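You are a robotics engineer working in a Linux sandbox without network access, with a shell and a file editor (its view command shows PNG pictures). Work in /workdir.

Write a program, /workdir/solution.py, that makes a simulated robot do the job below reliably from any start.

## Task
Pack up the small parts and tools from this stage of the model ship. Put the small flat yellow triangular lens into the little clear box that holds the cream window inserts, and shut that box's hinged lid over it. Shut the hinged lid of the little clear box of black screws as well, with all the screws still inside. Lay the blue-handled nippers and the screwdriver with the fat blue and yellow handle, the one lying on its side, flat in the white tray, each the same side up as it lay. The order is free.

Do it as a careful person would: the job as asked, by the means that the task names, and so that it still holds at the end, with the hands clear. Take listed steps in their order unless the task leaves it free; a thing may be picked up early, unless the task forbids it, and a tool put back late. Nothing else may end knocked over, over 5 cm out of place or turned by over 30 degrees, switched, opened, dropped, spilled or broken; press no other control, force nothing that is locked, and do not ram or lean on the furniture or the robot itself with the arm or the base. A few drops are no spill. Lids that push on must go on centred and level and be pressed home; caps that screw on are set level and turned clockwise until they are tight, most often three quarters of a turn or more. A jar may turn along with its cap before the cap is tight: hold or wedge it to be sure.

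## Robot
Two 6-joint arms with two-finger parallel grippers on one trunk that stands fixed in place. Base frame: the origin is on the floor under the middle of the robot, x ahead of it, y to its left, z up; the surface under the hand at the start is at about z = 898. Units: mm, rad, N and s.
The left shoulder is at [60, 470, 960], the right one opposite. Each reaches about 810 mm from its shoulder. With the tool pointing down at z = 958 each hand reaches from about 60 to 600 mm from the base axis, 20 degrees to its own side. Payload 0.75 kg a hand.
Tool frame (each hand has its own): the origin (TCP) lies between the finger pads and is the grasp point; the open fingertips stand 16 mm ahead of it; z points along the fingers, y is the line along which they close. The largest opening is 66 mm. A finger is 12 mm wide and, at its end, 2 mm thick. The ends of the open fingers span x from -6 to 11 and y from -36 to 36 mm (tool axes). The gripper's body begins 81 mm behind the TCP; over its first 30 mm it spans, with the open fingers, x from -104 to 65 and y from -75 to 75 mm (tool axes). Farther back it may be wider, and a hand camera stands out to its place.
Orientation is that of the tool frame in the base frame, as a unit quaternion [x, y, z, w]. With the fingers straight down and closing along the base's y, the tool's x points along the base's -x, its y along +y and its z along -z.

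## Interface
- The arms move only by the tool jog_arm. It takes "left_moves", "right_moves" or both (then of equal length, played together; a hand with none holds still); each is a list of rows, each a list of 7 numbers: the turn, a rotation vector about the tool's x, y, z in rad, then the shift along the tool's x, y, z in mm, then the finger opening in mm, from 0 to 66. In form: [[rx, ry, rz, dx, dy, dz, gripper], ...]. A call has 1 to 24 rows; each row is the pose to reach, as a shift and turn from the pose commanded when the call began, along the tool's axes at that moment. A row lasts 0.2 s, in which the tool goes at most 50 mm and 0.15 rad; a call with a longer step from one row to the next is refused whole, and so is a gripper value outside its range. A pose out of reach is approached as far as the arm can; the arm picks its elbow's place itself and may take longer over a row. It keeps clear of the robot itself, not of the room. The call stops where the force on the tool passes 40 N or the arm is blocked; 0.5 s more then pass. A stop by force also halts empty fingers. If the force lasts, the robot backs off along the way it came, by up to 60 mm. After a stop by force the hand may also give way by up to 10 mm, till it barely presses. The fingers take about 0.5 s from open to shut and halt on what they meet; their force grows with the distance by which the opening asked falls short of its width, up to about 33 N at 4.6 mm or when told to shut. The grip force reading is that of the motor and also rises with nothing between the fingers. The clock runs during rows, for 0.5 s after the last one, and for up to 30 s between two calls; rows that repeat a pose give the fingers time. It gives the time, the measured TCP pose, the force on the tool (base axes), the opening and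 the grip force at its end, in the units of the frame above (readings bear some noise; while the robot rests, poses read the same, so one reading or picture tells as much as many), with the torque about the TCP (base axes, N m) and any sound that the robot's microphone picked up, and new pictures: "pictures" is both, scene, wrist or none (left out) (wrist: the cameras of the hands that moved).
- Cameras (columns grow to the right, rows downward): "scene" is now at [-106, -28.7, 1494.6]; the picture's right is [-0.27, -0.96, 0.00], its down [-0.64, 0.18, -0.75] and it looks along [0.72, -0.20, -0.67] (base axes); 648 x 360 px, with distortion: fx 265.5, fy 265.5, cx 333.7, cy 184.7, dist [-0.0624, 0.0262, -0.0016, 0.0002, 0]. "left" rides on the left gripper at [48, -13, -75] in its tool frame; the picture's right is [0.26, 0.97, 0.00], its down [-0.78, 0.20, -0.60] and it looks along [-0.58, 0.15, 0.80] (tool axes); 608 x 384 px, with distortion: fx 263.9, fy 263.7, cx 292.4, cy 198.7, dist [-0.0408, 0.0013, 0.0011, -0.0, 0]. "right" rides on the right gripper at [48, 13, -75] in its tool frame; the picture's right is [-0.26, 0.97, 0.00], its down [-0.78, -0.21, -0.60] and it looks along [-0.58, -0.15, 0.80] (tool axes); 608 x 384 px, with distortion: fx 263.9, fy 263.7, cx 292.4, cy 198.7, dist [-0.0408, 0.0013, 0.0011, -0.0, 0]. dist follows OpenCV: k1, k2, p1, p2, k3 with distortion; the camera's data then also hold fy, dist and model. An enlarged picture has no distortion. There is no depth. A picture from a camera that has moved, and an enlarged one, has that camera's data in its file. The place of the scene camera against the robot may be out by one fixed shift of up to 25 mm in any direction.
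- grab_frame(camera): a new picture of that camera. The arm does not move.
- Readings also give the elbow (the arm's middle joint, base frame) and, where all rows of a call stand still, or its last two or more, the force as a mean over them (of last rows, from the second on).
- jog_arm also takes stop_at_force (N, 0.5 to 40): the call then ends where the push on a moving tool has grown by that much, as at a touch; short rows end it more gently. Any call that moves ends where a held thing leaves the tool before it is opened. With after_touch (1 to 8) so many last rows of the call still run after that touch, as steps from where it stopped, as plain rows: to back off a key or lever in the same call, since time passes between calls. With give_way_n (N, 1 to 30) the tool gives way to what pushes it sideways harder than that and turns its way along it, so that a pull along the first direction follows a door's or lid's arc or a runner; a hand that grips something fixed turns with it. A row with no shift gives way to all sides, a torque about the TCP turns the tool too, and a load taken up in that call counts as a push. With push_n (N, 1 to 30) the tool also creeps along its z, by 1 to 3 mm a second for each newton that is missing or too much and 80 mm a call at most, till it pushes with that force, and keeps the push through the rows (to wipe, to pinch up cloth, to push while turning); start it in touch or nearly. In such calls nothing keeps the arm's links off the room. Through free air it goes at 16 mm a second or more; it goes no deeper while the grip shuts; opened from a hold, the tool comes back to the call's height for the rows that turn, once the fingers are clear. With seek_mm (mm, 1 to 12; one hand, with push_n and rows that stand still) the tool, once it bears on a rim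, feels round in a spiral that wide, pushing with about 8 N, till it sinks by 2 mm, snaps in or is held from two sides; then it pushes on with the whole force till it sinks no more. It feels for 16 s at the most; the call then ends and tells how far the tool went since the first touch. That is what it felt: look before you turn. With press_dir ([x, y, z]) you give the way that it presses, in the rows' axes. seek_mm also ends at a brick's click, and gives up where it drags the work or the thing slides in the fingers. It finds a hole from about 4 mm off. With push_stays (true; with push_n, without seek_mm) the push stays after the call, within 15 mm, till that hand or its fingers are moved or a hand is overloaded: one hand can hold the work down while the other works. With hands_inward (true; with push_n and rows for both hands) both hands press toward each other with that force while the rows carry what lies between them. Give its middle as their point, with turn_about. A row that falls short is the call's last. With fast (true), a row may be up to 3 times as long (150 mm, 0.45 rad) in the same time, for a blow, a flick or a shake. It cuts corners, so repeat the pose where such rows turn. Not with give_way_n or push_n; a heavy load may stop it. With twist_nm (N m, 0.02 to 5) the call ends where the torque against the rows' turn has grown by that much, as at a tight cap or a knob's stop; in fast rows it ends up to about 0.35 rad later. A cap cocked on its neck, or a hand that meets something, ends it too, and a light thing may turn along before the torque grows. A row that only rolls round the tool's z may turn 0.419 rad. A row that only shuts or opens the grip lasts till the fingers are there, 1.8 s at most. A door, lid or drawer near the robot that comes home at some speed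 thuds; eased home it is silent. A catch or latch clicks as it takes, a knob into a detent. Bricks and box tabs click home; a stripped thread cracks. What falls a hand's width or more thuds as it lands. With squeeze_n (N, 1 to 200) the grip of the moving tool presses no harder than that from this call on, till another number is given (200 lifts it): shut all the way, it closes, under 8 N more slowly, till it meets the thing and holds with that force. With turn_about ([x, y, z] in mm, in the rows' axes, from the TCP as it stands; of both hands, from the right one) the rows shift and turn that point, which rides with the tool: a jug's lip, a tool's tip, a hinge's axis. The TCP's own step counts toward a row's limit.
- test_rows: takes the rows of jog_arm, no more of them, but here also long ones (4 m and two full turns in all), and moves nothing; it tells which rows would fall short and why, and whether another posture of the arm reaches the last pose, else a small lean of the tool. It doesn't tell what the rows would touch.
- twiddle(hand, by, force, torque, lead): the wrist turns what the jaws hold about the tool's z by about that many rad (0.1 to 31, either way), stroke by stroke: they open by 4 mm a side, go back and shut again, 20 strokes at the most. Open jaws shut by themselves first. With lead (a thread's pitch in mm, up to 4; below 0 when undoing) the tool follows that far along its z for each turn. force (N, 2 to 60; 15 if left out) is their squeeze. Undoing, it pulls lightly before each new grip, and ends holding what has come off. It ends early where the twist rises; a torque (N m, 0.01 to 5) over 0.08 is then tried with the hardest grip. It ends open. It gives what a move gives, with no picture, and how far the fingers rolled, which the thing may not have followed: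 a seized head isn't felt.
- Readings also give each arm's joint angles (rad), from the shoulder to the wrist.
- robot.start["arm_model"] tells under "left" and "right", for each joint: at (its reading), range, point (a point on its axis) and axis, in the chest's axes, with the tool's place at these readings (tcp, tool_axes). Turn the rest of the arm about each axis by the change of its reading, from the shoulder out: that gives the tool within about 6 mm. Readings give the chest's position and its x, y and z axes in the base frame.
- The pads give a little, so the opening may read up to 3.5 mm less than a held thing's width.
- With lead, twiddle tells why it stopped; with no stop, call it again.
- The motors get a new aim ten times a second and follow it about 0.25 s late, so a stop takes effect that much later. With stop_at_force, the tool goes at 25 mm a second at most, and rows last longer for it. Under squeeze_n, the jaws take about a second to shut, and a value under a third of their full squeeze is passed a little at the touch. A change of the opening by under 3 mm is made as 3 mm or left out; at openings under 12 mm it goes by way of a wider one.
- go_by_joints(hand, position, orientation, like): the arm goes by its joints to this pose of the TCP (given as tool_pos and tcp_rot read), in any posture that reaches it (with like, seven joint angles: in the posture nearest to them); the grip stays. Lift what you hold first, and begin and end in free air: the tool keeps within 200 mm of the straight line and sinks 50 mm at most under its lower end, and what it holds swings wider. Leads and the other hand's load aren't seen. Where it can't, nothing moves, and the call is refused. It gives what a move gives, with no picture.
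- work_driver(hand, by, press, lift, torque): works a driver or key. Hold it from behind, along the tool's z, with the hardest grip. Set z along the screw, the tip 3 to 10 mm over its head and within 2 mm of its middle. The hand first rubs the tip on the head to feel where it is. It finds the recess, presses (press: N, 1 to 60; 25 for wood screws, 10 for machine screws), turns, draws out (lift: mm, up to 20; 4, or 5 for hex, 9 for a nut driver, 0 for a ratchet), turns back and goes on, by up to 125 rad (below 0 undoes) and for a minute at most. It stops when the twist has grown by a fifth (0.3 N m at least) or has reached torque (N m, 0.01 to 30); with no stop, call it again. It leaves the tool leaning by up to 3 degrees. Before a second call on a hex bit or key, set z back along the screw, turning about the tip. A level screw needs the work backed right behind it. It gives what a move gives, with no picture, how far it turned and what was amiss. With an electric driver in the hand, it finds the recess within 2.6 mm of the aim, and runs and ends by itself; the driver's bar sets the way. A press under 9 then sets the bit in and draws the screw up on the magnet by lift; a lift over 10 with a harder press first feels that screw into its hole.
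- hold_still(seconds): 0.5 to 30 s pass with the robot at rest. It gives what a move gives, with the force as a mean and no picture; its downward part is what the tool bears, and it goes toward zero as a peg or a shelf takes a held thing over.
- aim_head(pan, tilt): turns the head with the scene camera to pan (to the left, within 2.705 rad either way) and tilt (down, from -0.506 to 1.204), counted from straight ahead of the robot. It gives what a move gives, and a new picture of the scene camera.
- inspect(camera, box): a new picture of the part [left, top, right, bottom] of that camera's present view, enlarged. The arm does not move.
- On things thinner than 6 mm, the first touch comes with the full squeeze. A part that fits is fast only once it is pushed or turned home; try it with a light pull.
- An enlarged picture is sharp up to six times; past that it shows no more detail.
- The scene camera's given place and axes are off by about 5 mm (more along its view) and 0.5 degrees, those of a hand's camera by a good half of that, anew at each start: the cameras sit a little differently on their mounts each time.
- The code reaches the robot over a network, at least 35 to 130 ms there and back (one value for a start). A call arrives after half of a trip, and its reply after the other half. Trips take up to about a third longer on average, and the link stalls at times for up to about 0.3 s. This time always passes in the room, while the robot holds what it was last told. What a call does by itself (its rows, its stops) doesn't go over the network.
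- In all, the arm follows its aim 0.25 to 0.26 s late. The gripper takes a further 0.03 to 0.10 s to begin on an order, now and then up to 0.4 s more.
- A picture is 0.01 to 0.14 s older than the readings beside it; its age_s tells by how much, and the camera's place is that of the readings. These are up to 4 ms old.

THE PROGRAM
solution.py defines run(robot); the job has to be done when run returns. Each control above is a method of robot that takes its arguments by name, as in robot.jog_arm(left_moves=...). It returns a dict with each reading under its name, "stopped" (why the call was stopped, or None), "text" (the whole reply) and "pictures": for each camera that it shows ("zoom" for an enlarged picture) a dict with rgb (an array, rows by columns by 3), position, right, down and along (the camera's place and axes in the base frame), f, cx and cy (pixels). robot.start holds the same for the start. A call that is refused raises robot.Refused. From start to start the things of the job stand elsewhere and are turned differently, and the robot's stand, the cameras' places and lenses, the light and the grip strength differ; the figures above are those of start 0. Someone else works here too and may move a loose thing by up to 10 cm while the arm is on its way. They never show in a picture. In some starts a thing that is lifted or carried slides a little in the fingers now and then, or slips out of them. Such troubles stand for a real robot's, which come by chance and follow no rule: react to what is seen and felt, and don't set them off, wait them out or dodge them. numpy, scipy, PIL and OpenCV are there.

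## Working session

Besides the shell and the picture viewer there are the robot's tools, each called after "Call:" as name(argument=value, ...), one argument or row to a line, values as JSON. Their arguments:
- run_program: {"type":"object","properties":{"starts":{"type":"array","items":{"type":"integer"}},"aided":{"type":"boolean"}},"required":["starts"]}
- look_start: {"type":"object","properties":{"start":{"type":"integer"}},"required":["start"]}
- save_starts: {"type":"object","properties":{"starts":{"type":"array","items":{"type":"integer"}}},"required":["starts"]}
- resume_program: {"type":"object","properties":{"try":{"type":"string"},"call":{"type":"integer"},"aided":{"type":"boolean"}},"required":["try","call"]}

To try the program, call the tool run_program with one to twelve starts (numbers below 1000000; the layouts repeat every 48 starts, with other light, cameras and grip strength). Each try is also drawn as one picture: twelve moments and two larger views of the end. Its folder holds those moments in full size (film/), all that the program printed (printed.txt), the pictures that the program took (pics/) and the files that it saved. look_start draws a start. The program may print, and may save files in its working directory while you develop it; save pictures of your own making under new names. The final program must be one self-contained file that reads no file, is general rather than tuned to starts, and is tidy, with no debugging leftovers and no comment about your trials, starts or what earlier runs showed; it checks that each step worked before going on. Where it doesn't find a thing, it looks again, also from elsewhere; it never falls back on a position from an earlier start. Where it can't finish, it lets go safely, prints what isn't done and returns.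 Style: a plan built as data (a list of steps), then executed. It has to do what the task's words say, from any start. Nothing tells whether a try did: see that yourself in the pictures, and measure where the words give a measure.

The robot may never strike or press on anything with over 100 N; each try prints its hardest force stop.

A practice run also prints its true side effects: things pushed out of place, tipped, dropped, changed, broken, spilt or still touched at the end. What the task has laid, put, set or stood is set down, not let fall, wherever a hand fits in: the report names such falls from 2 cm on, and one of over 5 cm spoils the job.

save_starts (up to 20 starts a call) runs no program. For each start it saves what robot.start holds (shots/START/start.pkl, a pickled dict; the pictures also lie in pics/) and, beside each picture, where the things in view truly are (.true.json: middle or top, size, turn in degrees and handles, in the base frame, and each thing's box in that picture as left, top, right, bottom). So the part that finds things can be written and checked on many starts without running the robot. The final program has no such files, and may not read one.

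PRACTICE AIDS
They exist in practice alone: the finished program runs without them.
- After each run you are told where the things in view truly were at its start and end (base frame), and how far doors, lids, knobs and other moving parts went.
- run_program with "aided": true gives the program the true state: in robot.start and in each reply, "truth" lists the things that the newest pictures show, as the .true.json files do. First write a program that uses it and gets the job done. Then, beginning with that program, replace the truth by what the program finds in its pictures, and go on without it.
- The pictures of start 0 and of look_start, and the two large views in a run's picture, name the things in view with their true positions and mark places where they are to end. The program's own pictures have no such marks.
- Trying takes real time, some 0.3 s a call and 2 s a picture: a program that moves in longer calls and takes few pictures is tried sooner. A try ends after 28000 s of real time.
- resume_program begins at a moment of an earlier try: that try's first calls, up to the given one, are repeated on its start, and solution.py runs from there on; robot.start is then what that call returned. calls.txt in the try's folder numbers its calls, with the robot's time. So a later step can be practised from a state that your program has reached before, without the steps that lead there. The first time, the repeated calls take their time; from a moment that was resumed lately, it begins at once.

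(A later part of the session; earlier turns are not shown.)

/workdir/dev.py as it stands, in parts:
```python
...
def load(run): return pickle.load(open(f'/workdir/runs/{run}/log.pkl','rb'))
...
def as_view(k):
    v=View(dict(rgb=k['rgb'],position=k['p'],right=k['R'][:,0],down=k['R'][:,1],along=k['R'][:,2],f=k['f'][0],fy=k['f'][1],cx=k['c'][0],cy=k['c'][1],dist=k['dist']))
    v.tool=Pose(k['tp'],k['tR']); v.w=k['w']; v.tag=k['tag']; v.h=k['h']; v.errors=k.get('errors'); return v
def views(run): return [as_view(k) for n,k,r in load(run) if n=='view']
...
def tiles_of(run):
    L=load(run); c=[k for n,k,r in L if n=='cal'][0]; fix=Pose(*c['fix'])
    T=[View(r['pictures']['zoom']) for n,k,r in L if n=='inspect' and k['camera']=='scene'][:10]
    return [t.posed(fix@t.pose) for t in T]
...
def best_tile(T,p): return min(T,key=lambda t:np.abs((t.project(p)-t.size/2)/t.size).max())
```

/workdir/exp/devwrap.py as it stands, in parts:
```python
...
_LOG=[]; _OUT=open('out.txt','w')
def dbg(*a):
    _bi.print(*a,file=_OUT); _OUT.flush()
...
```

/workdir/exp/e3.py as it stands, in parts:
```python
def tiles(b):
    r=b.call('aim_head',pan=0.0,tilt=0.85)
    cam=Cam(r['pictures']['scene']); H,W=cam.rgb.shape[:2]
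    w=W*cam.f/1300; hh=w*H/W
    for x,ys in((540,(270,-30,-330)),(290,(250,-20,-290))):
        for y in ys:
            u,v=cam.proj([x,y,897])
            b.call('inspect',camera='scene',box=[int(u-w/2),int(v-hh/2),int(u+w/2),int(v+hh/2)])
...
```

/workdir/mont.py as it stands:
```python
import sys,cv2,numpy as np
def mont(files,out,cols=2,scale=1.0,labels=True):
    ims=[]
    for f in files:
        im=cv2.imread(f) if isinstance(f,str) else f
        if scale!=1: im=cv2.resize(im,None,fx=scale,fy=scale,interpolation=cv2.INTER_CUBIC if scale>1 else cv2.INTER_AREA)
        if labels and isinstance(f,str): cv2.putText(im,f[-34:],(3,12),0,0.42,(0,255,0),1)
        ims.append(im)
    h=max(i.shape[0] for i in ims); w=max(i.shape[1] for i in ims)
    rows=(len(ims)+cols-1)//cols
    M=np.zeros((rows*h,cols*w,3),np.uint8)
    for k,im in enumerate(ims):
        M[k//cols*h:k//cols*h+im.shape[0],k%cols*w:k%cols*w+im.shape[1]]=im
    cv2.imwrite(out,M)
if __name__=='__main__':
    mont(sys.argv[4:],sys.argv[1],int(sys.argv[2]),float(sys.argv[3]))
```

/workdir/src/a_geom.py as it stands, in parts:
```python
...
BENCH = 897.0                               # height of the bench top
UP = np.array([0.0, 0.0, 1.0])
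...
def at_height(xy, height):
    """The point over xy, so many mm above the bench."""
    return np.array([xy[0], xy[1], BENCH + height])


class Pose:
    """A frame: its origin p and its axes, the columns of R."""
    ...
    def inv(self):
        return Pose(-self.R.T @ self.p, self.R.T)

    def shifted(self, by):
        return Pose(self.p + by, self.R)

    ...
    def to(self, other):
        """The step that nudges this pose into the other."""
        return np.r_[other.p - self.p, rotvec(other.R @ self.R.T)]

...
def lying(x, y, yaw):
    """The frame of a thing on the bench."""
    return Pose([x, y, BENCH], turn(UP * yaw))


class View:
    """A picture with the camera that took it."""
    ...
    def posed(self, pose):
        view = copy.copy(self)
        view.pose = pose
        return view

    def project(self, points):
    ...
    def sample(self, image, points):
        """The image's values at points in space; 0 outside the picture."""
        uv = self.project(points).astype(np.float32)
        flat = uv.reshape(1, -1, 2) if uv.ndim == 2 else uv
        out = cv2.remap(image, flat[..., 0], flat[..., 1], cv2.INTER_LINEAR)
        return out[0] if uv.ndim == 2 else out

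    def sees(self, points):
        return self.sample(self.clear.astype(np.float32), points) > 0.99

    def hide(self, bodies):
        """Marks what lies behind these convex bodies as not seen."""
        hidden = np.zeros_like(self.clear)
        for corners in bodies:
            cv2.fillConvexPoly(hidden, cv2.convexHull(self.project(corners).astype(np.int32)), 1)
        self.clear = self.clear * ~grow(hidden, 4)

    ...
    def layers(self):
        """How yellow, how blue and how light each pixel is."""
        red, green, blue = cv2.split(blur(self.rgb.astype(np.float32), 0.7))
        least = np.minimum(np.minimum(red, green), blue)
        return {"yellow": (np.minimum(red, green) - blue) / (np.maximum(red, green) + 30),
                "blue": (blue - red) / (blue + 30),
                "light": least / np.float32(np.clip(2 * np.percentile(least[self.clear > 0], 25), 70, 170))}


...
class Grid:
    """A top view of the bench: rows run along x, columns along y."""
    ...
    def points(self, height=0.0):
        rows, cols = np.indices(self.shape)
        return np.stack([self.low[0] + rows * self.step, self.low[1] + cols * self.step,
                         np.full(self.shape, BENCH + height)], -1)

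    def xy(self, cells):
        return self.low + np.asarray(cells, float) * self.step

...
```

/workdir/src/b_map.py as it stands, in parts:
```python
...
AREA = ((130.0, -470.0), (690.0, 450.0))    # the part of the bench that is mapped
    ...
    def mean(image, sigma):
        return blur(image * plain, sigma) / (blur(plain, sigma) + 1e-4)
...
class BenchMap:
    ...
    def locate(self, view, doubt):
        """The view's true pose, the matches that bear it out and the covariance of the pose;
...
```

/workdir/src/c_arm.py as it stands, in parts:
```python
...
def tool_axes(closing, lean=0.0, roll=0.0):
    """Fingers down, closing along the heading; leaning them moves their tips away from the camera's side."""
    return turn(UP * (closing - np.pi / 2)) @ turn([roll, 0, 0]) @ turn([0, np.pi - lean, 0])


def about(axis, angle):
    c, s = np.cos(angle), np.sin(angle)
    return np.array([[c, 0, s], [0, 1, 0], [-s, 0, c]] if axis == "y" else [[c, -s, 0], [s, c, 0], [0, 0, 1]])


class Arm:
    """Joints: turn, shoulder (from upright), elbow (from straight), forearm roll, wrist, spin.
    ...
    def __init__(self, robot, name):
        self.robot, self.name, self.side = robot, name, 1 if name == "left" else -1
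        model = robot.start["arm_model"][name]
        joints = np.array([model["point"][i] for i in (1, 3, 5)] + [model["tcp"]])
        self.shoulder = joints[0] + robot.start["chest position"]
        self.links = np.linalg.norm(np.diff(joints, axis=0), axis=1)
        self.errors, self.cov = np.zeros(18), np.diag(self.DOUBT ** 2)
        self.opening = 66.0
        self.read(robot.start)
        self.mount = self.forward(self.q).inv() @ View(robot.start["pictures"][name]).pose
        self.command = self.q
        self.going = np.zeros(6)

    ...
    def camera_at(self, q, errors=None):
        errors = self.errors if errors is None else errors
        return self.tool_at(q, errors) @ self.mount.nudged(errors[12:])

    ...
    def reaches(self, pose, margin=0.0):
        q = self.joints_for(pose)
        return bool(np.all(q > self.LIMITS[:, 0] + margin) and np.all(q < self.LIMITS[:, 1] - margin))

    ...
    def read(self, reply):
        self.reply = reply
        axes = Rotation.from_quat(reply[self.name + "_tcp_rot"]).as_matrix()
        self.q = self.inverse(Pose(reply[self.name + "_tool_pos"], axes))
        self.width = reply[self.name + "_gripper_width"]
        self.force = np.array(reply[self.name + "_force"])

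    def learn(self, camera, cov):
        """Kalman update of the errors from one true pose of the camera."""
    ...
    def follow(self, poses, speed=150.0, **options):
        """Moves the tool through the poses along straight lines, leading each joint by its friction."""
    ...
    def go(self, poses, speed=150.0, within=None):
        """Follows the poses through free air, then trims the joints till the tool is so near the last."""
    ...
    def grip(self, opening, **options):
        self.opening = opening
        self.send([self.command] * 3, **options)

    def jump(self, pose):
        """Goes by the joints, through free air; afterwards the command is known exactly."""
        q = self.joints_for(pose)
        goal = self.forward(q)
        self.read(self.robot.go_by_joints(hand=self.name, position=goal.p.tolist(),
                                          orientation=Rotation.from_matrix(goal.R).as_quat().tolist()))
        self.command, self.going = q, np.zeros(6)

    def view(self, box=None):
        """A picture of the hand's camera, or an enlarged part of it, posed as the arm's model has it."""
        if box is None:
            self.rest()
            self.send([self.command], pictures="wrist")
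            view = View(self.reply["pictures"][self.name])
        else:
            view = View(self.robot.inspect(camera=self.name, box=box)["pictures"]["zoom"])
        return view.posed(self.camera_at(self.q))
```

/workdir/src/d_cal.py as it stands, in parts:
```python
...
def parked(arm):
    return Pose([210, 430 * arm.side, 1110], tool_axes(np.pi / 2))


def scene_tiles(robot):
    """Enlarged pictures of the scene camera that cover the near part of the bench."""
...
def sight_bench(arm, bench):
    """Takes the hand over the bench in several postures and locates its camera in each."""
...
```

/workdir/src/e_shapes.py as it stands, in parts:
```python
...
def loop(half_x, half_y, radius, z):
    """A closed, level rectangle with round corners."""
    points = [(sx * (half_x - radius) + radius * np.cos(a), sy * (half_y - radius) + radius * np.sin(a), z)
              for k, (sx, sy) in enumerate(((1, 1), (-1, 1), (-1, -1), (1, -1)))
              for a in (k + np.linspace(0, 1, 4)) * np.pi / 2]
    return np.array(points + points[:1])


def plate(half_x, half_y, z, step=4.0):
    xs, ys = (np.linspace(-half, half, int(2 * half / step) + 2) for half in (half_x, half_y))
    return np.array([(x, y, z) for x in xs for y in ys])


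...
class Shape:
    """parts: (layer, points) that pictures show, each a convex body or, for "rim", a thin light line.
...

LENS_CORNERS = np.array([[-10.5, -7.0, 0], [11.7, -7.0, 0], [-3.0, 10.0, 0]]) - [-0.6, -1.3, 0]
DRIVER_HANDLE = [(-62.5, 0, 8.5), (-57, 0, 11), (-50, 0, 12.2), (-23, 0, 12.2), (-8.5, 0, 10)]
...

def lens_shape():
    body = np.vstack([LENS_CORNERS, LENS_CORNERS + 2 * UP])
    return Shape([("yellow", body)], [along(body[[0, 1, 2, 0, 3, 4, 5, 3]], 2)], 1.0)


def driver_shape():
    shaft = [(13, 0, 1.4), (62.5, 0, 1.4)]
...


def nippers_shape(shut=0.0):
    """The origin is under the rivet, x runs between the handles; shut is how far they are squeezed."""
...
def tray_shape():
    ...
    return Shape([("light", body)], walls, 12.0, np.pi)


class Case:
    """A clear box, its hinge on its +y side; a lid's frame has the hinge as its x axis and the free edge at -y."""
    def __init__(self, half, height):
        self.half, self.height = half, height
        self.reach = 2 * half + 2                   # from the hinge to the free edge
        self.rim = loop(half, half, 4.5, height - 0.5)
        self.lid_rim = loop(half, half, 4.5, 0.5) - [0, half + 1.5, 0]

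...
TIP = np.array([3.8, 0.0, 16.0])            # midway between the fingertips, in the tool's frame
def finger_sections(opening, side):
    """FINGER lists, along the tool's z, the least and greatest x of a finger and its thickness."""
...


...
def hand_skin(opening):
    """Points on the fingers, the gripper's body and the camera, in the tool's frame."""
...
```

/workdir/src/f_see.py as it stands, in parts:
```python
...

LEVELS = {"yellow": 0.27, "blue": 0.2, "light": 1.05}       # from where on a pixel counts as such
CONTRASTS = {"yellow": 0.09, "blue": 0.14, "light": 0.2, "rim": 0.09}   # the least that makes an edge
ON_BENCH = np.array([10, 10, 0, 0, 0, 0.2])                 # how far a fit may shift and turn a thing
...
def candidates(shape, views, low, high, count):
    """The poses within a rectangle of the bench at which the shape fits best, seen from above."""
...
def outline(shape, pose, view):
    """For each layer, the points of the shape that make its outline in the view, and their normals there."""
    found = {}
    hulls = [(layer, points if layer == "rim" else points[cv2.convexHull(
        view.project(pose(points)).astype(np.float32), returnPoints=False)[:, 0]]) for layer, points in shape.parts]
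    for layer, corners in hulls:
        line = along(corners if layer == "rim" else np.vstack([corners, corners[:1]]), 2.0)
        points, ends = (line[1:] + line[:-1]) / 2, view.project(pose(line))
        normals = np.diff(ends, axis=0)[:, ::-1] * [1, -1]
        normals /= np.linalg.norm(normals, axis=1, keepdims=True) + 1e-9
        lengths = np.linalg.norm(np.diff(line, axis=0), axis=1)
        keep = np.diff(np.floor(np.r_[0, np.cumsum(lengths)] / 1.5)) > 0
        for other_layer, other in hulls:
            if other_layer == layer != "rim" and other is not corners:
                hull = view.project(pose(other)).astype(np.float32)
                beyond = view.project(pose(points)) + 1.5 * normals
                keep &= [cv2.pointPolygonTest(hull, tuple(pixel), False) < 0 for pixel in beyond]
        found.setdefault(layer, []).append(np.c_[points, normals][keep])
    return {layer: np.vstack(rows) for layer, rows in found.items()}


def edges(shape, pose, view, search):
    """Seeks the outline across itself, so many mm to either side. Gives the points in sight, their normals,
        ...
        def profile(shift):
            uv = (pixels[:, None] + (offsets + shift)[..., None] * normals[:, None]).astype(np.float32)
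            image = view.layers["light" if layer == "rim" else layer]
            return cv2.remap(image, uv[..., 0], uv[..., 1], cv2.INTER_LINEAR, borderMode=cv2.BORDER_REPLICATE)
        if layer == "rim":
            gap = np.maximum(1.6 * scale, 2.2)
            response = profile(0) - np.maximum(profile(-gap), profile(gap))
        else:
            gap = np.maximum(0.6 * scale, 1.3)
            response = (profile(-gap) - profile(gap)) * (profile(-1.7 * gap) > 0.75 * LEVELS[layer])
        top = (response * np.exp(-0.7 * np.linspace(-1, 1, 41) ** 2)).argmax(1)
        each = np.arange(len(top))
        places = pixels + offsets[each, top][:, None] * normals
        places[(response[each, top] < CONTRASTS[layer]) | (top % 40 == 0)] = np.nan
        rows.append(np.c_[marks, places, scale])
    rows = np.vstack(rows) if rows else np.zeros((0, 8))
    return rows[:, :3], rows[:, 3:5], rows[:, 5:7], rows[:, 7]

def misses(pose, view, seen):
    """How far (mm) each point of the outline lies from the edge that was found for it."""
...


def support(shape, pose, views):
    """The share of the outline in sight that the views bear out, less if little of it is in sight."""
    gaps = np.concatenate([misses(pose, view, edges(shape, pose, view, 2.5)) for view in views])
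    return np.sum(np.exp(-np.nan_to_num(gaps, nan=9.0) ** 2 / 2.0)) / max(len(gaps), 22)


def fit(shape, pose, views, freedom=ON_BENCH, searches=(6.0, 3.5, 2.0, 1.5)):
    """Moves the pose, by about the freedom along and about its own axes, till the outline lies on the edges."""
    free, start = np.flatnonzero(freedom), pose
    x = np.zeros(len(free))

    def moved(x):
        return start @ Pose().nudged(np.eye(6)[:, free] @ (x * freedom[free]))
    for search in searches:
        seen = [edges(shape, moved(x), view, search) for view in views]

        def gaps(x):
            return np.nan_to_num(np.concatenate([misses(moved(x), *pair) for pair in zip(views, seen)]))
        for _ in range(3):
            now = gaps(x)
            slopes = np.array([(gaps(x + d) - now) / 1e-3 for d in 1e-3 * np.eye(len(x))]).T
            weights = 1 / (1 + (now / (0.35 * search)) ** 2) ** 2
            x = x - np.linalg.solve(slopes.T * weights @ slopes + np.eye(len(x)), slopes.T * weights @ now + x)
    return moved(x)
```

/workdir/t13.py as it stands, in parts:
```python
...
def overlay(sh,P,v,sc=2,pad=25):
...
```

View /workdir/v/a.png

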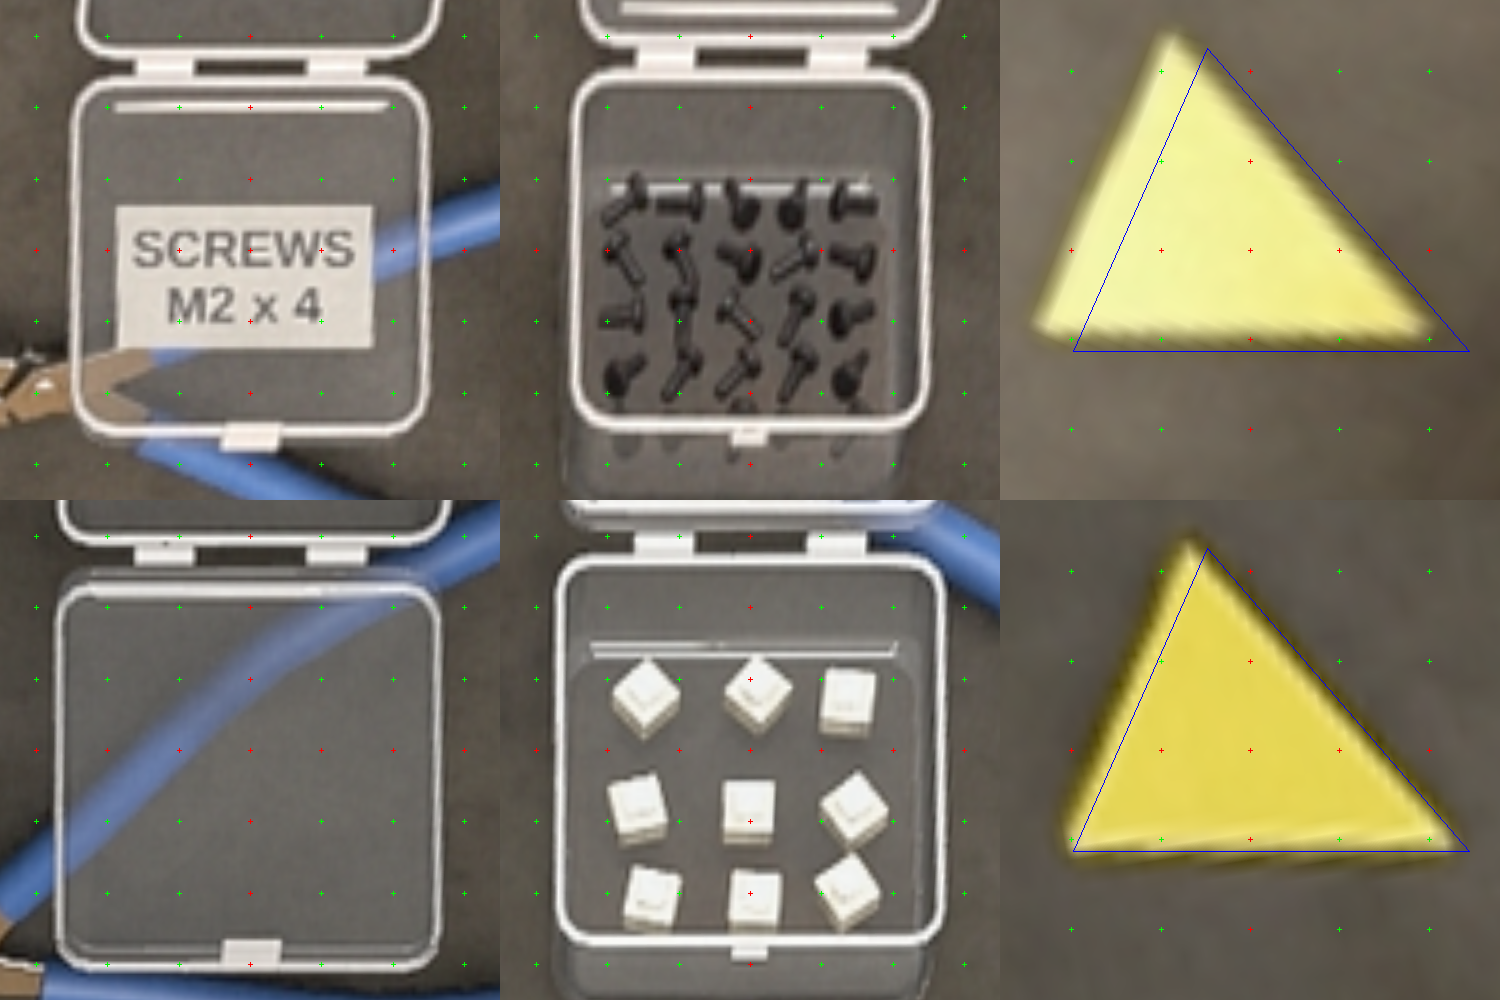

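```bash
cd /workdir && cat > t14.py <<'E'
from dev import *
V=views('009_start0'); v=[v for v in V if v.tag=='l1'][0]
T=tiles_of('009_start0')
ims=[]
for w in (v,T[4]):
    u=w.project(at_height((398,115),1)).astype(int); c=w.rgb[u[1]-22:u[1]+22,u[0]-22:u[0]+22].astype(np.float32)
    R,G,B=c[...,0],c[...,1],c[...,2]
    for im in (c[...,::-1],np.dstack([(R+G)/2]*3),np.dstack([B]*3),np.dstack([2*(np.minimum(R,G)-B)]*3)):
        ims.append(cv2.resize(np.clip(im,0,255).astype(np.uint8),None,fx=7,fy=7,interpolation=cv2.INTER_NEAREST))
    print(c[22,::2].astype(int).T)
mont(ims,'v/a.png',4,1)
E
python3 t14.py
```

```text
[[ 89  97  96  98  94  92  90 196 244 240 243 240 241 240 236 238 104  91  89  91  93  96]
 [ 81  87  88  88  83  82  80 189 241 238 241 238 239 239 236 232  93  79  77  81  84  86]
 [ 68  74  74  73  68  66  53 115 142 138 139 134 134 134 128 135  47  64  63  68  68  71]]
[[ 77  78  77  77  77  73  75  83 255 251 246 245 248 249 250 248 244  72  77  74  79  77]
 [ 67  70  67  67  66  61  62  66 235 223 218 219 221 221 220 219 223  58  66  65  71  67]
 [ 54  56  54  54  54  50  49  14 108  73  68  69  72  70  72  75 110  13  54  52  55  55]]
```

View /workdir/v/a.png

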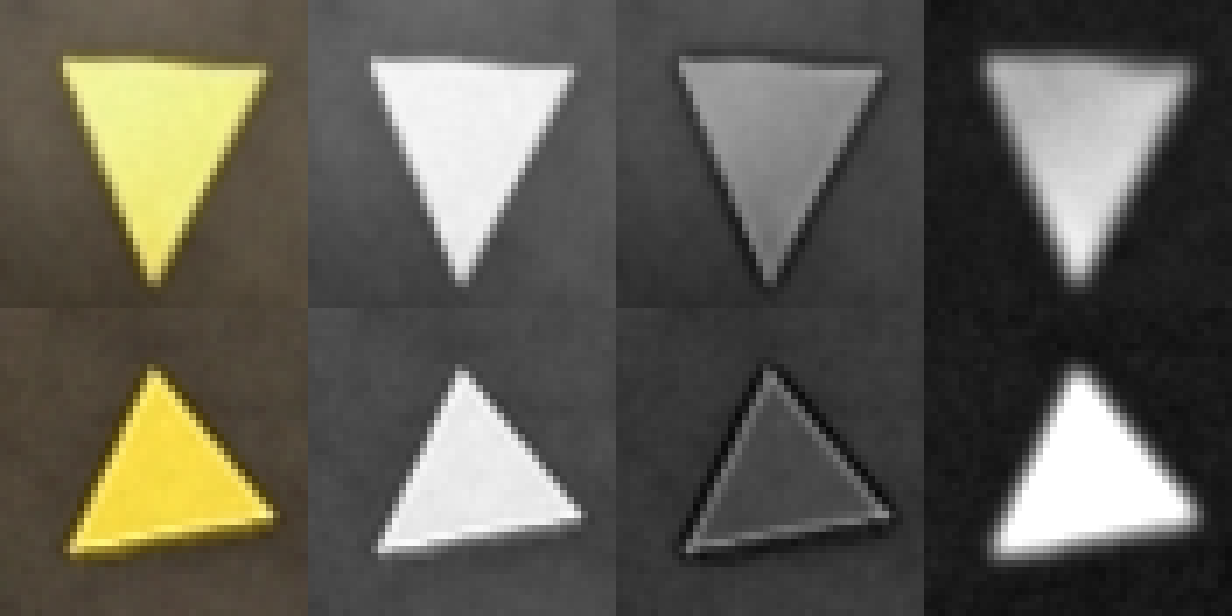

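```bash
cd /workdir && python3 - <<'E'
s=open('src/a_geom.py').read()
s=s.replace('''(np.minimum(red, green) - blue) / (np.maximum(red, green) + 30),
                "blue": (blue - red) / (blue + 30),''','''(np.minimum(red, green) - blue) / 100, "blue": (blue - red) / 100,''')
open('src/a_geom.py','w').write(s)
s=open('src/f_see.py').read()
s=s.replace('{"yellow": 0.27, "blue": 0.2, "light": 1.05} ','{"yellow": 0.5, "blue": 0.25, "light": 1.05}')
s=s.replace('"yellow": 0.09, "blue": 0.14,','"yellow": 0.12, "blue": 0.14,')
s=s.replace('if other_layer == layer != "rim" and other is not corners:','if "rim" not in (layer, other_layer) and other is not corners:')
s=s.replace('''            gap = np.maximum(0.6 * scale, 1.3)
            response = (profile(-gap) - profile(gap)) * (profile(-1.7 * gap) > 0.75 * LEVELS[layer])''','''            gap = np.maximum(0.6 * scale, 1.3)
            response = (profile(-gap) - profile(gap)) * (profile(-2 * gap) > 0.75 * LEVELS[layer])''')
open('src/f_see.py','w').write(s)
E
cat > t14.py <<'E'
from dev import *
V=views('009_start0'); v=[v for v in V if v.tag=='l1'][0]
T=tiles_of('009_start0')
sh=lens_shape()
for w in (v,T[4],T[1]):
    P=fit(sh,lying(398,115,np.radians(36)),[w]); print(P.p,np.degrees(P.yaw),support(sh,P,[w]))
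    g=Grid((-16,-16),(16,16),0.05); pts=g.points(1-BENCH)
    im=w.sample(w.rgb[...,:2].astype(np.float32).mean(2),P(pts)); m=(im>(im.max()*0.95+np.median(im))/2).astype(np.uint8)
    c=max(cv2.findContours(m,0,1)[0],key=len)[:,0,::-1]; xy=g.xy(c)
    lines=[]
    for k in range(3):
        a,b=LENS_CORNERS[k,:2],LENS_CORNERS[(k+1)%3,:2]; d=(b-a)/np.linalg.norm(b-a); n=np.array([d[1],-d[0]])
        t=(xy-a)@d/np.linalg.norm(b-a); s=(np.abs((xy-a)@n)<2.5)&(t>.2)&(t<.8); q=xy[s]; nn=np.linalg.svd(q-q.mean(0))[2][1]; lines.append((nn,nn@q.mean(0)))
    print(np.array([np.linalg.solve([lines[k-1][0],lines[k][0]],[lines[k-1][1],lines[k][1]]) for k in range(3)]).ravel(),LENS_CORNERS[:,:2].ravel())
E
python3 t14.py
```

```text
[396.36 114.74 897.  ] 35.70397177150513 0.9827542902596793
[-10.33  -5.75  12.1   -5.58  -2.32  11.14] [-9.9 -5.7 12.3 -5.7 -2.4 11.3]
[396.79 114.72 897.  ] 35.85348713904182 0.9634025457215615
[-9.62 -5.67 12.41 -5.68 -2.58 11.4 ] [-9.9 -5.7 12.3 -5.7 -2.4 11.3]
[396.81 114.72 897.  ] 35.94823146578611 0.9555360540834281
[-9.49 -5.58 12.37 -5.65 -2.53 11.36] [-9.9 -5.7 12.3 -5.7 -2.4 11.3]
```

```bash
cd /workdir && python3 - <<'E'
import pickle
L=pickle.load(open('runs/009_start0/log.pkl','rb'))
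r=[r for n,k,r in L if n=='jog_arm'][-3]
print(list(r.keys())); print(r['text'][:900])
E
cat runs/009_start0/out.txt | tail -22
```

```text
['stopped', 'text', 'time_s', 'left_tool_pos', 'left_tcp_rot', 'left_force', 'left_wrist_torque', 'left_gripper_width', 'left_grip_force', 'left_joint angles', 'left_elbow', 'right_tool_pos', 'right_tcp_rot', 'right_force', 'right_wrist_torque', 'right_gripper_width', 'right_grip_force', 'right_joint angles', 'right_elbow', "left joints allow a turn about the tool's z of", 'chest position', 'chest axes', 'head pan, tilt', 'truth', 'pictures']
time_s: 192.1
left_tool_pos: [367.9, 217.2, 914.1]
left_tcp_rot: [-0.039, 0.999, 0.003, -0.016]
left_force: [-4.4, 4.8, -3.2]
left_wrist_torque: [-0.14, -0.28, 0.02]
left_gripper_width: 20.1
left_grip_force: 0.5
left_joint angles: [0.679, 0.244, 0.0, 1.749, 0.017, 1.176, 0.75]
left_elbow: [161.0, 388.1, 1236.8]
right_tool_pos: [210.4, -428.1, 1106.9]
right_tcp_rot: [-0.023, 1.0, 0.016, 0.007]
right_force: [3.7, 0.4, 1.1]
right_wrist_torque: [0.04, 0.04, 0.05]
right_gripper_width: 30.1
right_grip_force: 0.0
right_joint angles: [0.236, -0.667, 0.0, 1.988, 0.03, 1.801, 0.197]
right_elbow: [-75.0, -502.0, 1233.0]
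left joints allow a turn about the tool's z of: [3.665, -2.269]
chest position: [-0.2, -0.0, 960.0]
chest axes: [[1.0, 0.0, 0.0001], [0.0, 1.0, 0.0], [-0.0001, 0.0, 1.0]]
head pan, tilt: [-0.002, 0.85]
w44 innov [ 0.35  0.45 -0.01] [-0.1   0.12 -0.08] tool [-0.01 -0.01 -0.05] 86
w22 innov [-0.4   0.08 -0.05] [-0.06 -0.14  0.06] tool [-0.03 -0.01  0.05] 80
w0 innov [ 0.37 -0.08  0.02] [-0.    0.1   0.03] tool [ 0.09 -0.04 -0.08] 74
[ 0.5   0.05  2.09  1.7   0.7  -1.37]
[0.5  0.05 2.09 1.7  0.7  0.2 ]
l1 innov [-0.12 -0.06  0.16] [ 0.01 -0.09 -0.09] tool [ 0.07 -0.09  0.  ] 229
4 [ 0.53  0.98  0.89 -0.   -0.    0.01]
l950 innov [ 0.08  0.27 -0.2 ] [ 0.01 -0.01 -0.03] tool [ 0.06  0.14 -0.11] 251
[ 0.57  0.94  0.7  -0.   -0.    0.  ]
2 [ 0.59 -0.12  1.25 -0.   -0.    0.  ]
l925 innov [-0.12 -0.18  0.1 ] [ 0.01 -0.04  0.09] tool [-0.05  0.01  0.2 ] 224
[ 0.53 -0.13  1.15 -0.   -0.   -0.  ]
921 [365.66 216.11 920.51] [-0.1  1.   4.8]
919 [365.96 215.61 919.38] [-11.1   9.3  -1.7]
917 [366.25 216.48 916.92] [ 0.7 -0.3  6.6]
915 [365.46 216.   915.01] [ 0.9 -1.2  5.8]
913 [366.85 215.28 914.02] [-11.6   7.9   0.4]
911 [366.95 214.78 912.63] [ 5.7 -6.4 14.3]
909 [367.05 214.79 912.64] [ 5.3 -4.1 16. ]
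907 [367.04 214.77 912.67] [ 6.2 -5.3 20. ]
905 [367.04 214.68 912.67] [ 2.7 -4.8 22.4]
[-0.2  -0.24  0.04  0.    0.    0.  ]
```

```bash
cd /workdir && python3 - <<'E'
s=open('src/f_see.py').read()
old=s[s.index('def support('):s.index('def fit(')]
s=s.replace(old,'''def support(shape, pose, views):
    """The share of the outline in sight that the views bear out, less if little of it is in sight."""
    gaps = np.concatenate([misses(pose, view, edges(shape, pose, view, 2.5)) for view in views] + [[]])
    return np.sum(np.exp(-np.nan_to_num(gaps, nan=9.0) ** 2 / 2.0)) / max(len(gaps), 22)


def share(views, layer, points):
    """The share of the points in sight that lie in broad patches of that layer."""
    hits = []
    for view in views:
        size = int(3 * view.f[0] / np.linalg.norm(points[0] - view.pose.p)) | 1
        patches = cv2.morphologyEx((view.layers[layer] > LEVELS[layer]).astype(np.float32), cv2.MORPH_OPEN,
                                   np.ones((size, size), np.uint8))
        hits.extend(view.sample(patches, points)[view.sees(points)])
    return np.mean(hits) if hits else 0.0


''')
open('src/f_see.py','w').write(s)
s=open('src/c_arm.py').read()
s=s.replace('''        self.opening = 66.0
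''','''        self.opening, self.heard = 66.0, ""
''')
s=s.replace('''        self.force = np.array(reply[self.name + "_force"])
''','''        self.force = np.array(reply[self.name + "_force"])
        self.heard += str(reply.get("sound", ""))
''')
s=s.replace('''        return view.posed(self.camera_at(self.q))
''','''        view.pose = self.camera_at(self.q)
        for side in (1, -1):
            sections = self.tool(finger_sections(self.width, side))
            view.hide(np.concatenate([sections[:-1], sections[1:]], axis=1))
        return view
''')
open('src/c_arm.py','w').write(s)
E
cat > src/g_things.py <<'E'


# ---------------------------------------------------------------- the things of the job

class Thing:
    SURE = 0.55                             # the least support at which it counts as found

    def __init__(self, name, shape):
        self.name, self.shape, self.pose = name, shape, None

    def readings(self, guess, views):
        """Ways to lay the thing on the views near the guess: (support, the thing's attributes)."""
        pose = fit(self.shape, guess, views)
        return [(support(self.shape, pose, views), {"pose": pose})]

    def adopt(self, guesses, views):
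        readings = []
        for guess in guesses:
            near = [view for view in views if view.sees(guess(self.shape.skin)).mean() > 0.15]
            readings += self.readings(guess, near) if near else []
        score, state = max(readings, key=lambda reading: reading[0], default=(0.0, None))
        self.score = score
        if score > self.SURE:
            vars(self).update(state)
        return score > self.SURE

    def search(self, views, low, high):
        return self.adopt(candidates(self.shape, views, low, high, 8), views)

    def search_near(self, views, radius):
        return self.search(views, self.pose.p[:2] - radius, self.pose.p[:2] + radius)

    def confirm(self, views):
        """Whether the views show it about where it was; its pose is brought up to date."""
        return self.adopt([self.pose], views)

    @property
    def skin(self):
        return self.pose(self.shape.skin)


class Lens(Thing):
    """Its sides are so alike that each way round is tried, and either face up."""

    def readings(self, guess, views):
        readings = []
        for face, third in itertools.product((1, -1), range(3)):
            shape = lens_shape(face)
            pose = fit(shape, guess @ Pose(R=about("z", third * 2 * np.pi / 3)), views)
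            alone = 1 - 3 * share(views, "blue", pose(loop(18, 18, 12, 1)))
            readings.append((support(shape, pose, views) * alone, {"pose": pose, "shape": shape}))
        return readings


class Box(Thing):
    def __init__(self, name, case, mark):
        super().__init__(name, case.shape())
        self.case, self.mark, self.angle = case, mark, None

    def lid_support(self, pose, angle, views):
        free_sides = self.case.lid(angle)(self.case.lid_rim[7:])
        return support(Shape([("rim", free_sides)], [free_sides], 0), pose, views)

    def readings(self, guess, views):
        pose = fit(self.shape, guess, views)
        score = support(self.shape, pose, views)
        if score < self.SURE:
            return []
        ways = [pose @ Pose(R=about("z", k * np.pi / 2)) for k in range(4)]
        lids = [(self.lid_support(way, angle, views), angle, way)
                for way in ways for angle in np.radians(np.arange(12, 180, 3))]
        seen, angle, way = max(lids, key=lambda lid: lid[0])
        if seen < 0.6:
            angle, way = 0.0, min(ways, key=lambda way: abs((self.pose or way).to(way)[5]))
        return [(score * min(1.0, 0.3 + self.mark(self.case, way, angle, views)), {"pose": way, "angle": angle})]

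    def confirm(self, views):
        pose = fit(self.shape, self.pose, views)
        self.score = support(self.shape, pose, views)
        if self.score > self.SURE:
            self.pose = pose
        return self.score > self.SURE

    @property
    def skin(self):
        return self.pose(self.case.shape(self.angle).skin)


def has_inserts(case, pose, angle, views):
    light = share(views, "light", pose(plate(21, 21, 6, 2)))
    return light / 0.1 if light < 0.55 else 0.0


def has_label(case, pose, angle, views):
    return share(views, "light", (pose @ case.lid(angle))(plate(17, 9, 1, 2) - [0, case.half + 6, 0])) / 0.2
E
python3 - <<'E'
s=open('/workdir/src/e_shapes.py').read()
s=s.replace('''def lens_shape():
    body = np.vstack([LENS_CORNERS, LENS_CORNERS + 2 * UP])''','''def lens_shape(face=1):
    body = np.vstack([LENS_CORNERS, LENS_CORNERS + 2 * UP]) * [face, 1, 1]''')
s=s.replace("LENS_CORNERS = np.array([[-10.5, -7.0, 0], [11.7, -7.0, 0], [-3.0, 10.0, 0]]) - [-0.6, -1.3, 0]","LENS_CORNERS = np.array([[-9.9, -5.7, 0], [12.3, -5.7, 0], [-2.4, 11.3, 0]])")
s=s.replace("self.lid_rim = loop(half, half, 4.5, 0.5) - [0, half + 1.5, 0]","self.lid_rim = loop(half, half, 4.5, 1.5) - [0, half + 1.5, 0]")
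open('/workdir/src/e_shapes.py','w').write(s)
E
cat > src/h_cell.py <<'E'


# ---------------------------------------------------------------- the robot at its bench

class Cell:
    """The arms, the map of the bench and what is known of the things on it."""

    def __init__(self, robot):
        self.robot = robot
        self.arms = [Arm(robot, "left"), Arm(robot, "right")]
        self.lens = Lens("yellow lens", lens_shape())
        self.window_box = Box("box of window inserts", Case(26.5, 15), has_inserts)
        self.screw_box = Box("box of screws", Case(24.5, 16), has_label)
        self.nippers = Thing("nippers", nippers_shape())
        self.driver = Thing("screwdriver", driver_shape())
        self.tray = Thing("tray", tray_shape())
        self.things = [self.tray, self.window_box, self.screw_box, self.lens, self.nippers, self.driver]
        self.working = None                 # the one arm that is out of its parking place

    def calibrate(self):
        for arm in self.arms:
            arm.jump(parked(arm))
        self.whole, tiles = scene_tiles(self.robot)
        self.bench, sightings = BenchMap(tiles), []
        for arm in self.arms:
            arm.jump(Pose([330, 300 * arm.side, 1080], tool_axes(np.pi / 2)))
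            sightings.append(sight_bench(arm, self.bench))
            arm.go([parked(arm)], speed=200)
        self.fix = calibrate(self.arms, sightings, tiles[0].pose) @ tiles[0].pose.inv()
        self.whole, *tiles = (view.posed(self.fix @ view.pose) for view in [self.whole] + tiles)
        self.bench = BenchMap(tiles)
        for thing in self.things:
            thing.search(tiles, *AREA)

    # -- looking

    def look(self, arm):
        """A picture from the hand, which also keeps the arm's model true."""
        view = arm.view()
        found = self.bench.locate(view, (3, 0.01))
        if found:
            arm.learn(found[0], found[3])
        return view.posed(arm.camera_at(arm.q))

    def zoom(self, point, span):
        """An enlarged picture of the scene camera, so many mm wide at the point."""
        middle = self.whole.project(point)
        size = self.whole.size / self.whole.size[0] * span * self.whole.f[0] / np.linalg.norm(point - self.whole.pose.p)
        box = np.clip(np.r_[middle - size / 2, middle + size / 2], 0, np.tile(self.whole.size, 2))
        view = View(self.robot.inspect(camera="scene", box=[int(b) for b in box])["pictures"]["zoom"])
        return view.posed(self.fix @ view.pose)

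    def obstacles(self, *but):
        skins = [thing.skin for thing in self.things if thing.pose and thing not in but]
        return cKDTree(np.vstack(skins + [np.zeros((1, 3))]))

    # -- moving

    def rise(self, arm):
        """Draws the hand back along its fingers till it is over everything."""
        tool = arm.tool
        lack = BENCH + OVER - tool(TIP)[2]
        if lack > 3:
            arm.follow([hover(tool)], speed=80)

    def park(self):
        if self.working:
            self.rise(self.working)
            self.working.go([parked(self.working)], speed=200)
            self.working = None

    def bring(self, arm, pose):
        """Takes this hand, empty, to a pose over the things."""
        if self.working is not arm:
            self.park()
        self.working = arm
        self.rise(arm)
        arm.go([pose], speed=200, within=3)


OVER = 85.0                                 # fingertips so high pass over everything


def hover(pose, height=OVER):
    """The pose, drawn back along the fingers till their tips are so high."""
    return pose.shifted(pose.R[:, 2] * (BENCH + height - pose(TIP)[2]) / pose.R[2, 2])


def tips_at(point, axes):
    return Pose(point - axes @ TIP, axes)


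def room(pose, opening, obstacles):
    """The least gap (mm, up to 15) between the hand and the obstacles, or the bench for all but the fingers."""
    skin = hand_skin(opening)
    points = pose(skin)
    over_bench = points[skin[:, 2] < -20, 2].min() - BENCH - 3
    return min(obstacles.query(points, distance_upper_bound=15)[0].min(), over_bench, 15)
E
cat > exp/e7.py <<'E'
def lid_touch(box, axes, angle, radius, gap=0.0):
    lid = box.pose @ box.case.lid(angle)
    pose = tips_at(lid([0, -radius, 0]), axes)
    hand = (lid.inv() @ pose)(hand_skin(0))
    over = (np.abs(hand[:, 0]) < box.case.half + 2) & (hand[:, 1] > -box.case.reach - 2) & (hand[:, 1] < 0)
    return pose.shifted(lid.R[:, 2] * (3.0 + gap - hand[over, 2].min()))
def run(robot):
    c=Cell(robot); c.calibrate(); keepcal(c)
    for t in c.things: dbg(t.name,t.score,t.pose and (t.pose.p,np.degrees(t.pose.yaw)),getattr(t,'angle',None))
    for box in(c.screw_box,c.window_box):
        obs=c.obstacles(box); best=None
        for arm in c.arms:
          for lean in np.radians([0,10,20,30,40]):
            for closing in np.arange(24)*np.pi/12:
                R=tool_axes(closing,lean)
                P=[lid_touch(box,R,box.angle,box.case.reach-12,10),lid_touch(box,R,1.2,box.case.reach-12),lid_touch(box,R,0,box.case.reach-7)]
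                if not all(arm.reaches(p,0.08) for p in P+[hover(P[0])]): continue
                cost=np.degrees(lean)+8*R[:,0]@box.pose.R[:,1]-2*min(room(p,0,obs) for p in P)
                if best is None or cost<best[0]: best=(cost,arm,R,lean,closing)
        cost,arm,R,lean,closing=best; dbg(box.name,arm.name,cost,np.degrees([lean,closing]))
        start=lid_touch(box,R,box.angle,box.case.reach-12,10)
        arm.grip(66); c.bring(arm,hover(lid_touch(box,R,0,box.case.reach-7)))
        v=c.look(arm); keep(arm,v,'hover'); p=box.pose; dbg(box.confirm([v]),box.score,p.to(box.pose))
        c.bring(arm,hover(start)); v=c.look(arm); keep(arm,v,'hover2')
        arm.grip(0); start=lid_touch(box,R,box.angle,box.case.reach-12,10)
        arm.go([start],speed=60,within=2); v=c.look(arm); keep(arm,v,'start'); p=box.pose; dbg(box.confirm([v]),box.score,p.to(box.pose))
        A=np.linspace(box.angle,0.15,14)
        for part in(A[:5],A[5:10],A[10:]):
            s=arm.follow([lid_touch(box,R,a,box.case.reach-12) for a in part],speed=30); dbg(s,arm.force,arm.reply['text'][-1:0],arm.tool.to(lid_touch(box,R,part[-1],box.case.reach-12))[:3])
            v=c.look(arm); keep(arm,v,'arc'); p=box.pose; dbg(box.confirm([v]),box.score,p.to(box.pose))
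        P=lid_touch(box,R,0,box.case.reach-7)
        arm.go([P.shifted([0,0,9])],speed=30,within=1.5)
        keys=set(arm.reply)
        for d in(5,3,1,-1,-3,-5,-7,-9,-11):
            s=arm.follow([P.shifted([0,0,d])],speed=20); extra={k:arm.reply[k] for k in set(arm.reply)-keys-{'truth'}}
            dbg(d,s,P.to(arm.tool)[:3],arm.force,extra,[l for l in arm.reply['text'].split('\n') if 'click' in l])
            if 'click' in arm.reply['text']: break
        c.rise(arm); arm.grip(66); v=c.look(arm); keep(arm,v,'after'); c.park()
        keep(arm,c.zoom(box.pose.p+[0,0,20],260),'zoom')
E
cat > exp/setup.py <<'E'
def keepcal(c): _LOG.append(('cal',dict(errors=[a.errors for a in c.arms],fix=(c.fix.p,c.fix.R)),{}))
def keep(a,v,tag):
    T=a.tool
    _LOG.append(('view',dict(tag=tag,h=a.name,rgb=v.rgb,clear=v.clear,f=v.f,c=v.centre,dist=v.dist,p=v.pose.p,R=v.pose.R,tp=T.p,tR=T.R,w=a.width,errors=a.errors),{}))
E
sed -i "s/    v.tool=Pose(k\['tp'\],k\['tR'\]);/    v.clear=k.get('clear',v.clear); v.tool=Pose(k['tp'],k['tR']);/" dev.py
cat > t15.py <<'E'
from dev import *
def things():
    return [Thing("tray", tray_shape()),Box("W", Case(26.5, 15), has_inserts),Box("S", Case(24.5, 16), has_label),Lens("lens", lens_shape()),Thing("nippers", nippers_shape()),Thing("driver", driver_shape())]
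if __name__=='__main__':
  for run in ('009_start0','006_start1','006_start3','006_start12'):
    L=load(run)
    T=tiles_of(run) if run[:3]=='009' else [View(r['pictures']['zoom']) for n,k,r in L if n=='inspect']
    for t in things():
        t0=time.time(); ok=t.search(T,*AREA)
        print(run,t.name,ok,'%.2f'%t.score,t.pose and (t.pose.p[:2],round(np.degrees(t.pose.yaw),1)),np.degrees(getattr(t,'angle',0) or 0),'%.1fs'%(time.time()-t0))
E
python3 t15.py
```

```text
009_start0 tray True 0.68 (array([ 676.31, -114.43]), np.float64(0.0)) 0.0 0.5s
009_start0 W True 0.91 (array([476.35,  84.85]), np.float64(68.0)) 0.0 2.4s
009_start0 S True 0.92 (array([ 439.42, -107.89]), np.float64(-90.0)) 105.00000000000001 2.2s
009_start0 lens True 0.97 (array([396.83, 114.71]), np.float64(36.2)) 0.0 1.4s
009_start0 nippers True 0.56 (array([537.73, -83.55]), np.float64(-88.4)) 0.0 1.9s
009_start0 driver True 0.92 (array([ 370.83, -167.37]), np.float64(-17.0)) 0.0 0.6s
006_start1 tray True 0.74 (array([ 423.98, -277.82]), np.float64(-0.8)) 0.0 0.3s
006_start1 W True 0.92 (array([357.85, -49.18]), np.float64(-90.1)) 111.0 0.8s
006_start1 S True 0.92 (array([ 383.99, -125.64]), np.float64(-89.9)) 105.00000000000001 1.1s
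006_start1 lens True 0.96 (array([377.47,  49.89]), np.float64(81.5)) 0.0 1.1s
006_start1 nippers True 0.77 (array([469.73,  -5.07]), np.float64(-111.4)) 0.0 1.5s
006_start1 driver True 0.91 (array([ 314.71, -185.68]), np.float64(-17.0)) 0.0 0.5s
006_start3 tray True 0.75 (array([ 503.15, -204.67]), np.float64(-0.1)) 0.0 0.3s
006_start3 W False 0.29 None 0.0 0.9s
006_start3 S True 0.91 (array([462.79, -52.41]), np.float64(-89.9)) 105.00000000000001 1.3s
006_start3 lens True 0.87 (array([501.99,  -0.27]), np.float64(-98.6)) 0.0 0.8s
006_start3 nippers True 0.65 (array([561.36, -26.66]), np.float64(-88.0)) 0.0 1.1s
006_start3 driver True 0.87 (array([ 394.29, -111.6 ]), np.float64(-16.9)) 0.0 0.5s
006_start12 tray True 0.79 (array([ 440.89, -204.9 ]), np.float64(0.4)) 0.0 0.3s
006_start12 W True 0.92 (array([271.09, 105.65]), np.float64(-149.0)) 111.0 1.4s
006_start12 S True 0.92 (array([398.66, -51.87]), np.float64(-89.3)) 108.0 1.2s
006_start12 lens True 0.98 (array([383.77, 187.18]), np.float64(79.7)) 0.0 0.9s
006_start12 nippers True 0.68 (array([498.46, -25.78]), np.float64(-88.3)) 0.0 1.0s
006_start12 driver True 0.90 (array([ 329.92, -112.78]), np.float64(-16.6)) 0.0 0.5s
```

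```bash
cd /workdir && cat > t16.py <<'E'
from dev import *
from t13 import overlay
from t15 import things
ims=[]
T=tiles_of('009_start0'); sh=tray_shape()
for c in candidates(sh,T,*AREA,4):
    near=[v for v in T if v.sees(c(sh.skin)).mean()>.15]; P=fit(sh,c,near); print(P.p,[round(support(sh,P,[v]),2) for v in near])
P=lying(479,-257.6,0)
for v in T:
    if v.sees(P(sh.skin)).mean()>.15: ims.append(overlay(sh,P,v,1))
W=things()[1]; P=lying(476.35,84.85,np.radians(158))
print([(a,round(W.lid_support(P,np.radians(a),T),2)) for a in range(96,120,3)])
ims.append(overlay(W.case.shape(np.radians(105)),P,T[1],2))
for run,P in (('006_start3',lying(394.6,32.2,np.radians(-136.5))),('006_start12',lying(271.1,105.65,np.radians(-149))),('006_start1',lying(357.85,-49.2,np.radians(-90)))):
    L=load(run); T=[View(r['pictures']['zoom']) for n,k,r in L if n=='inspect']
    print([(a,round(W.lid_support(P,np.radians(a),T),2)) for a in range(96,120,3)], has_inserts(W.case,P,0,T), support(W.shape,P,T))
    ims.append(overlay(W.case.shape(np.radians(105)),P,best_tile(T,P.p+[0,0,30]),2))
mont(ims,'v/a.png',4,1.4)
E
python3 t16.py
```

```text
[ 479.11 -261.66  897.  ] [np.float64(0.84), np.float64(0.63), np.float64(0.58), np.float64(0.6)]
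[685.9 -84.9 897. ] [np.float64(0.47), np.float64(0.49)]
[685.88 -94.45 897.  ] [np.float64(0.46), np.float64(0.56)]
[671.79 -86.25 897.  ] [np.float64(0.4), np.float64(0.57)]
[(96, np.float64(0.08)), (99, np.float64(0.13)), (102, np.float64(0.18)), (105, np.float64(0.18)), (108, np.float64(0.59)), (111, np.float64(0.36)), (114, np.float64(0.38)), (117, np.float64(0.22))]
[(96, np.float64(0.01)), (99, np.float64(0.02)), (102, np.float64(0.08)), (105, np.float64(0.21)), (108, np.float64(0.7)), (111, np.float64(0.62)), (114, np.float64(0.36)), (117, np.float64(0.28))] 0.0 0.9515026713297164
[(96, np.float64(0.05)), (99, np.float64(0.05)), (102, np.float64(0.06)), (105, np.float64(0.1)), (108, np.float64(0.39)), (111, np.float64(0.63)), (114, np.float64(0.32)), (117, np.float64(0.24))] 3.1380332 0.9169757315617625
[(96, np.float64(0.62)), (99, np.float64(0.64)), (102, np.float64(0.67)), (105, np.float64(0.72)), (108, np.float64(0.86)), (111, np.float64(0.95)), (114, np.float64(0.81)), (117, np.float64(0.68))] 3.006077 0.9194134816087728
```

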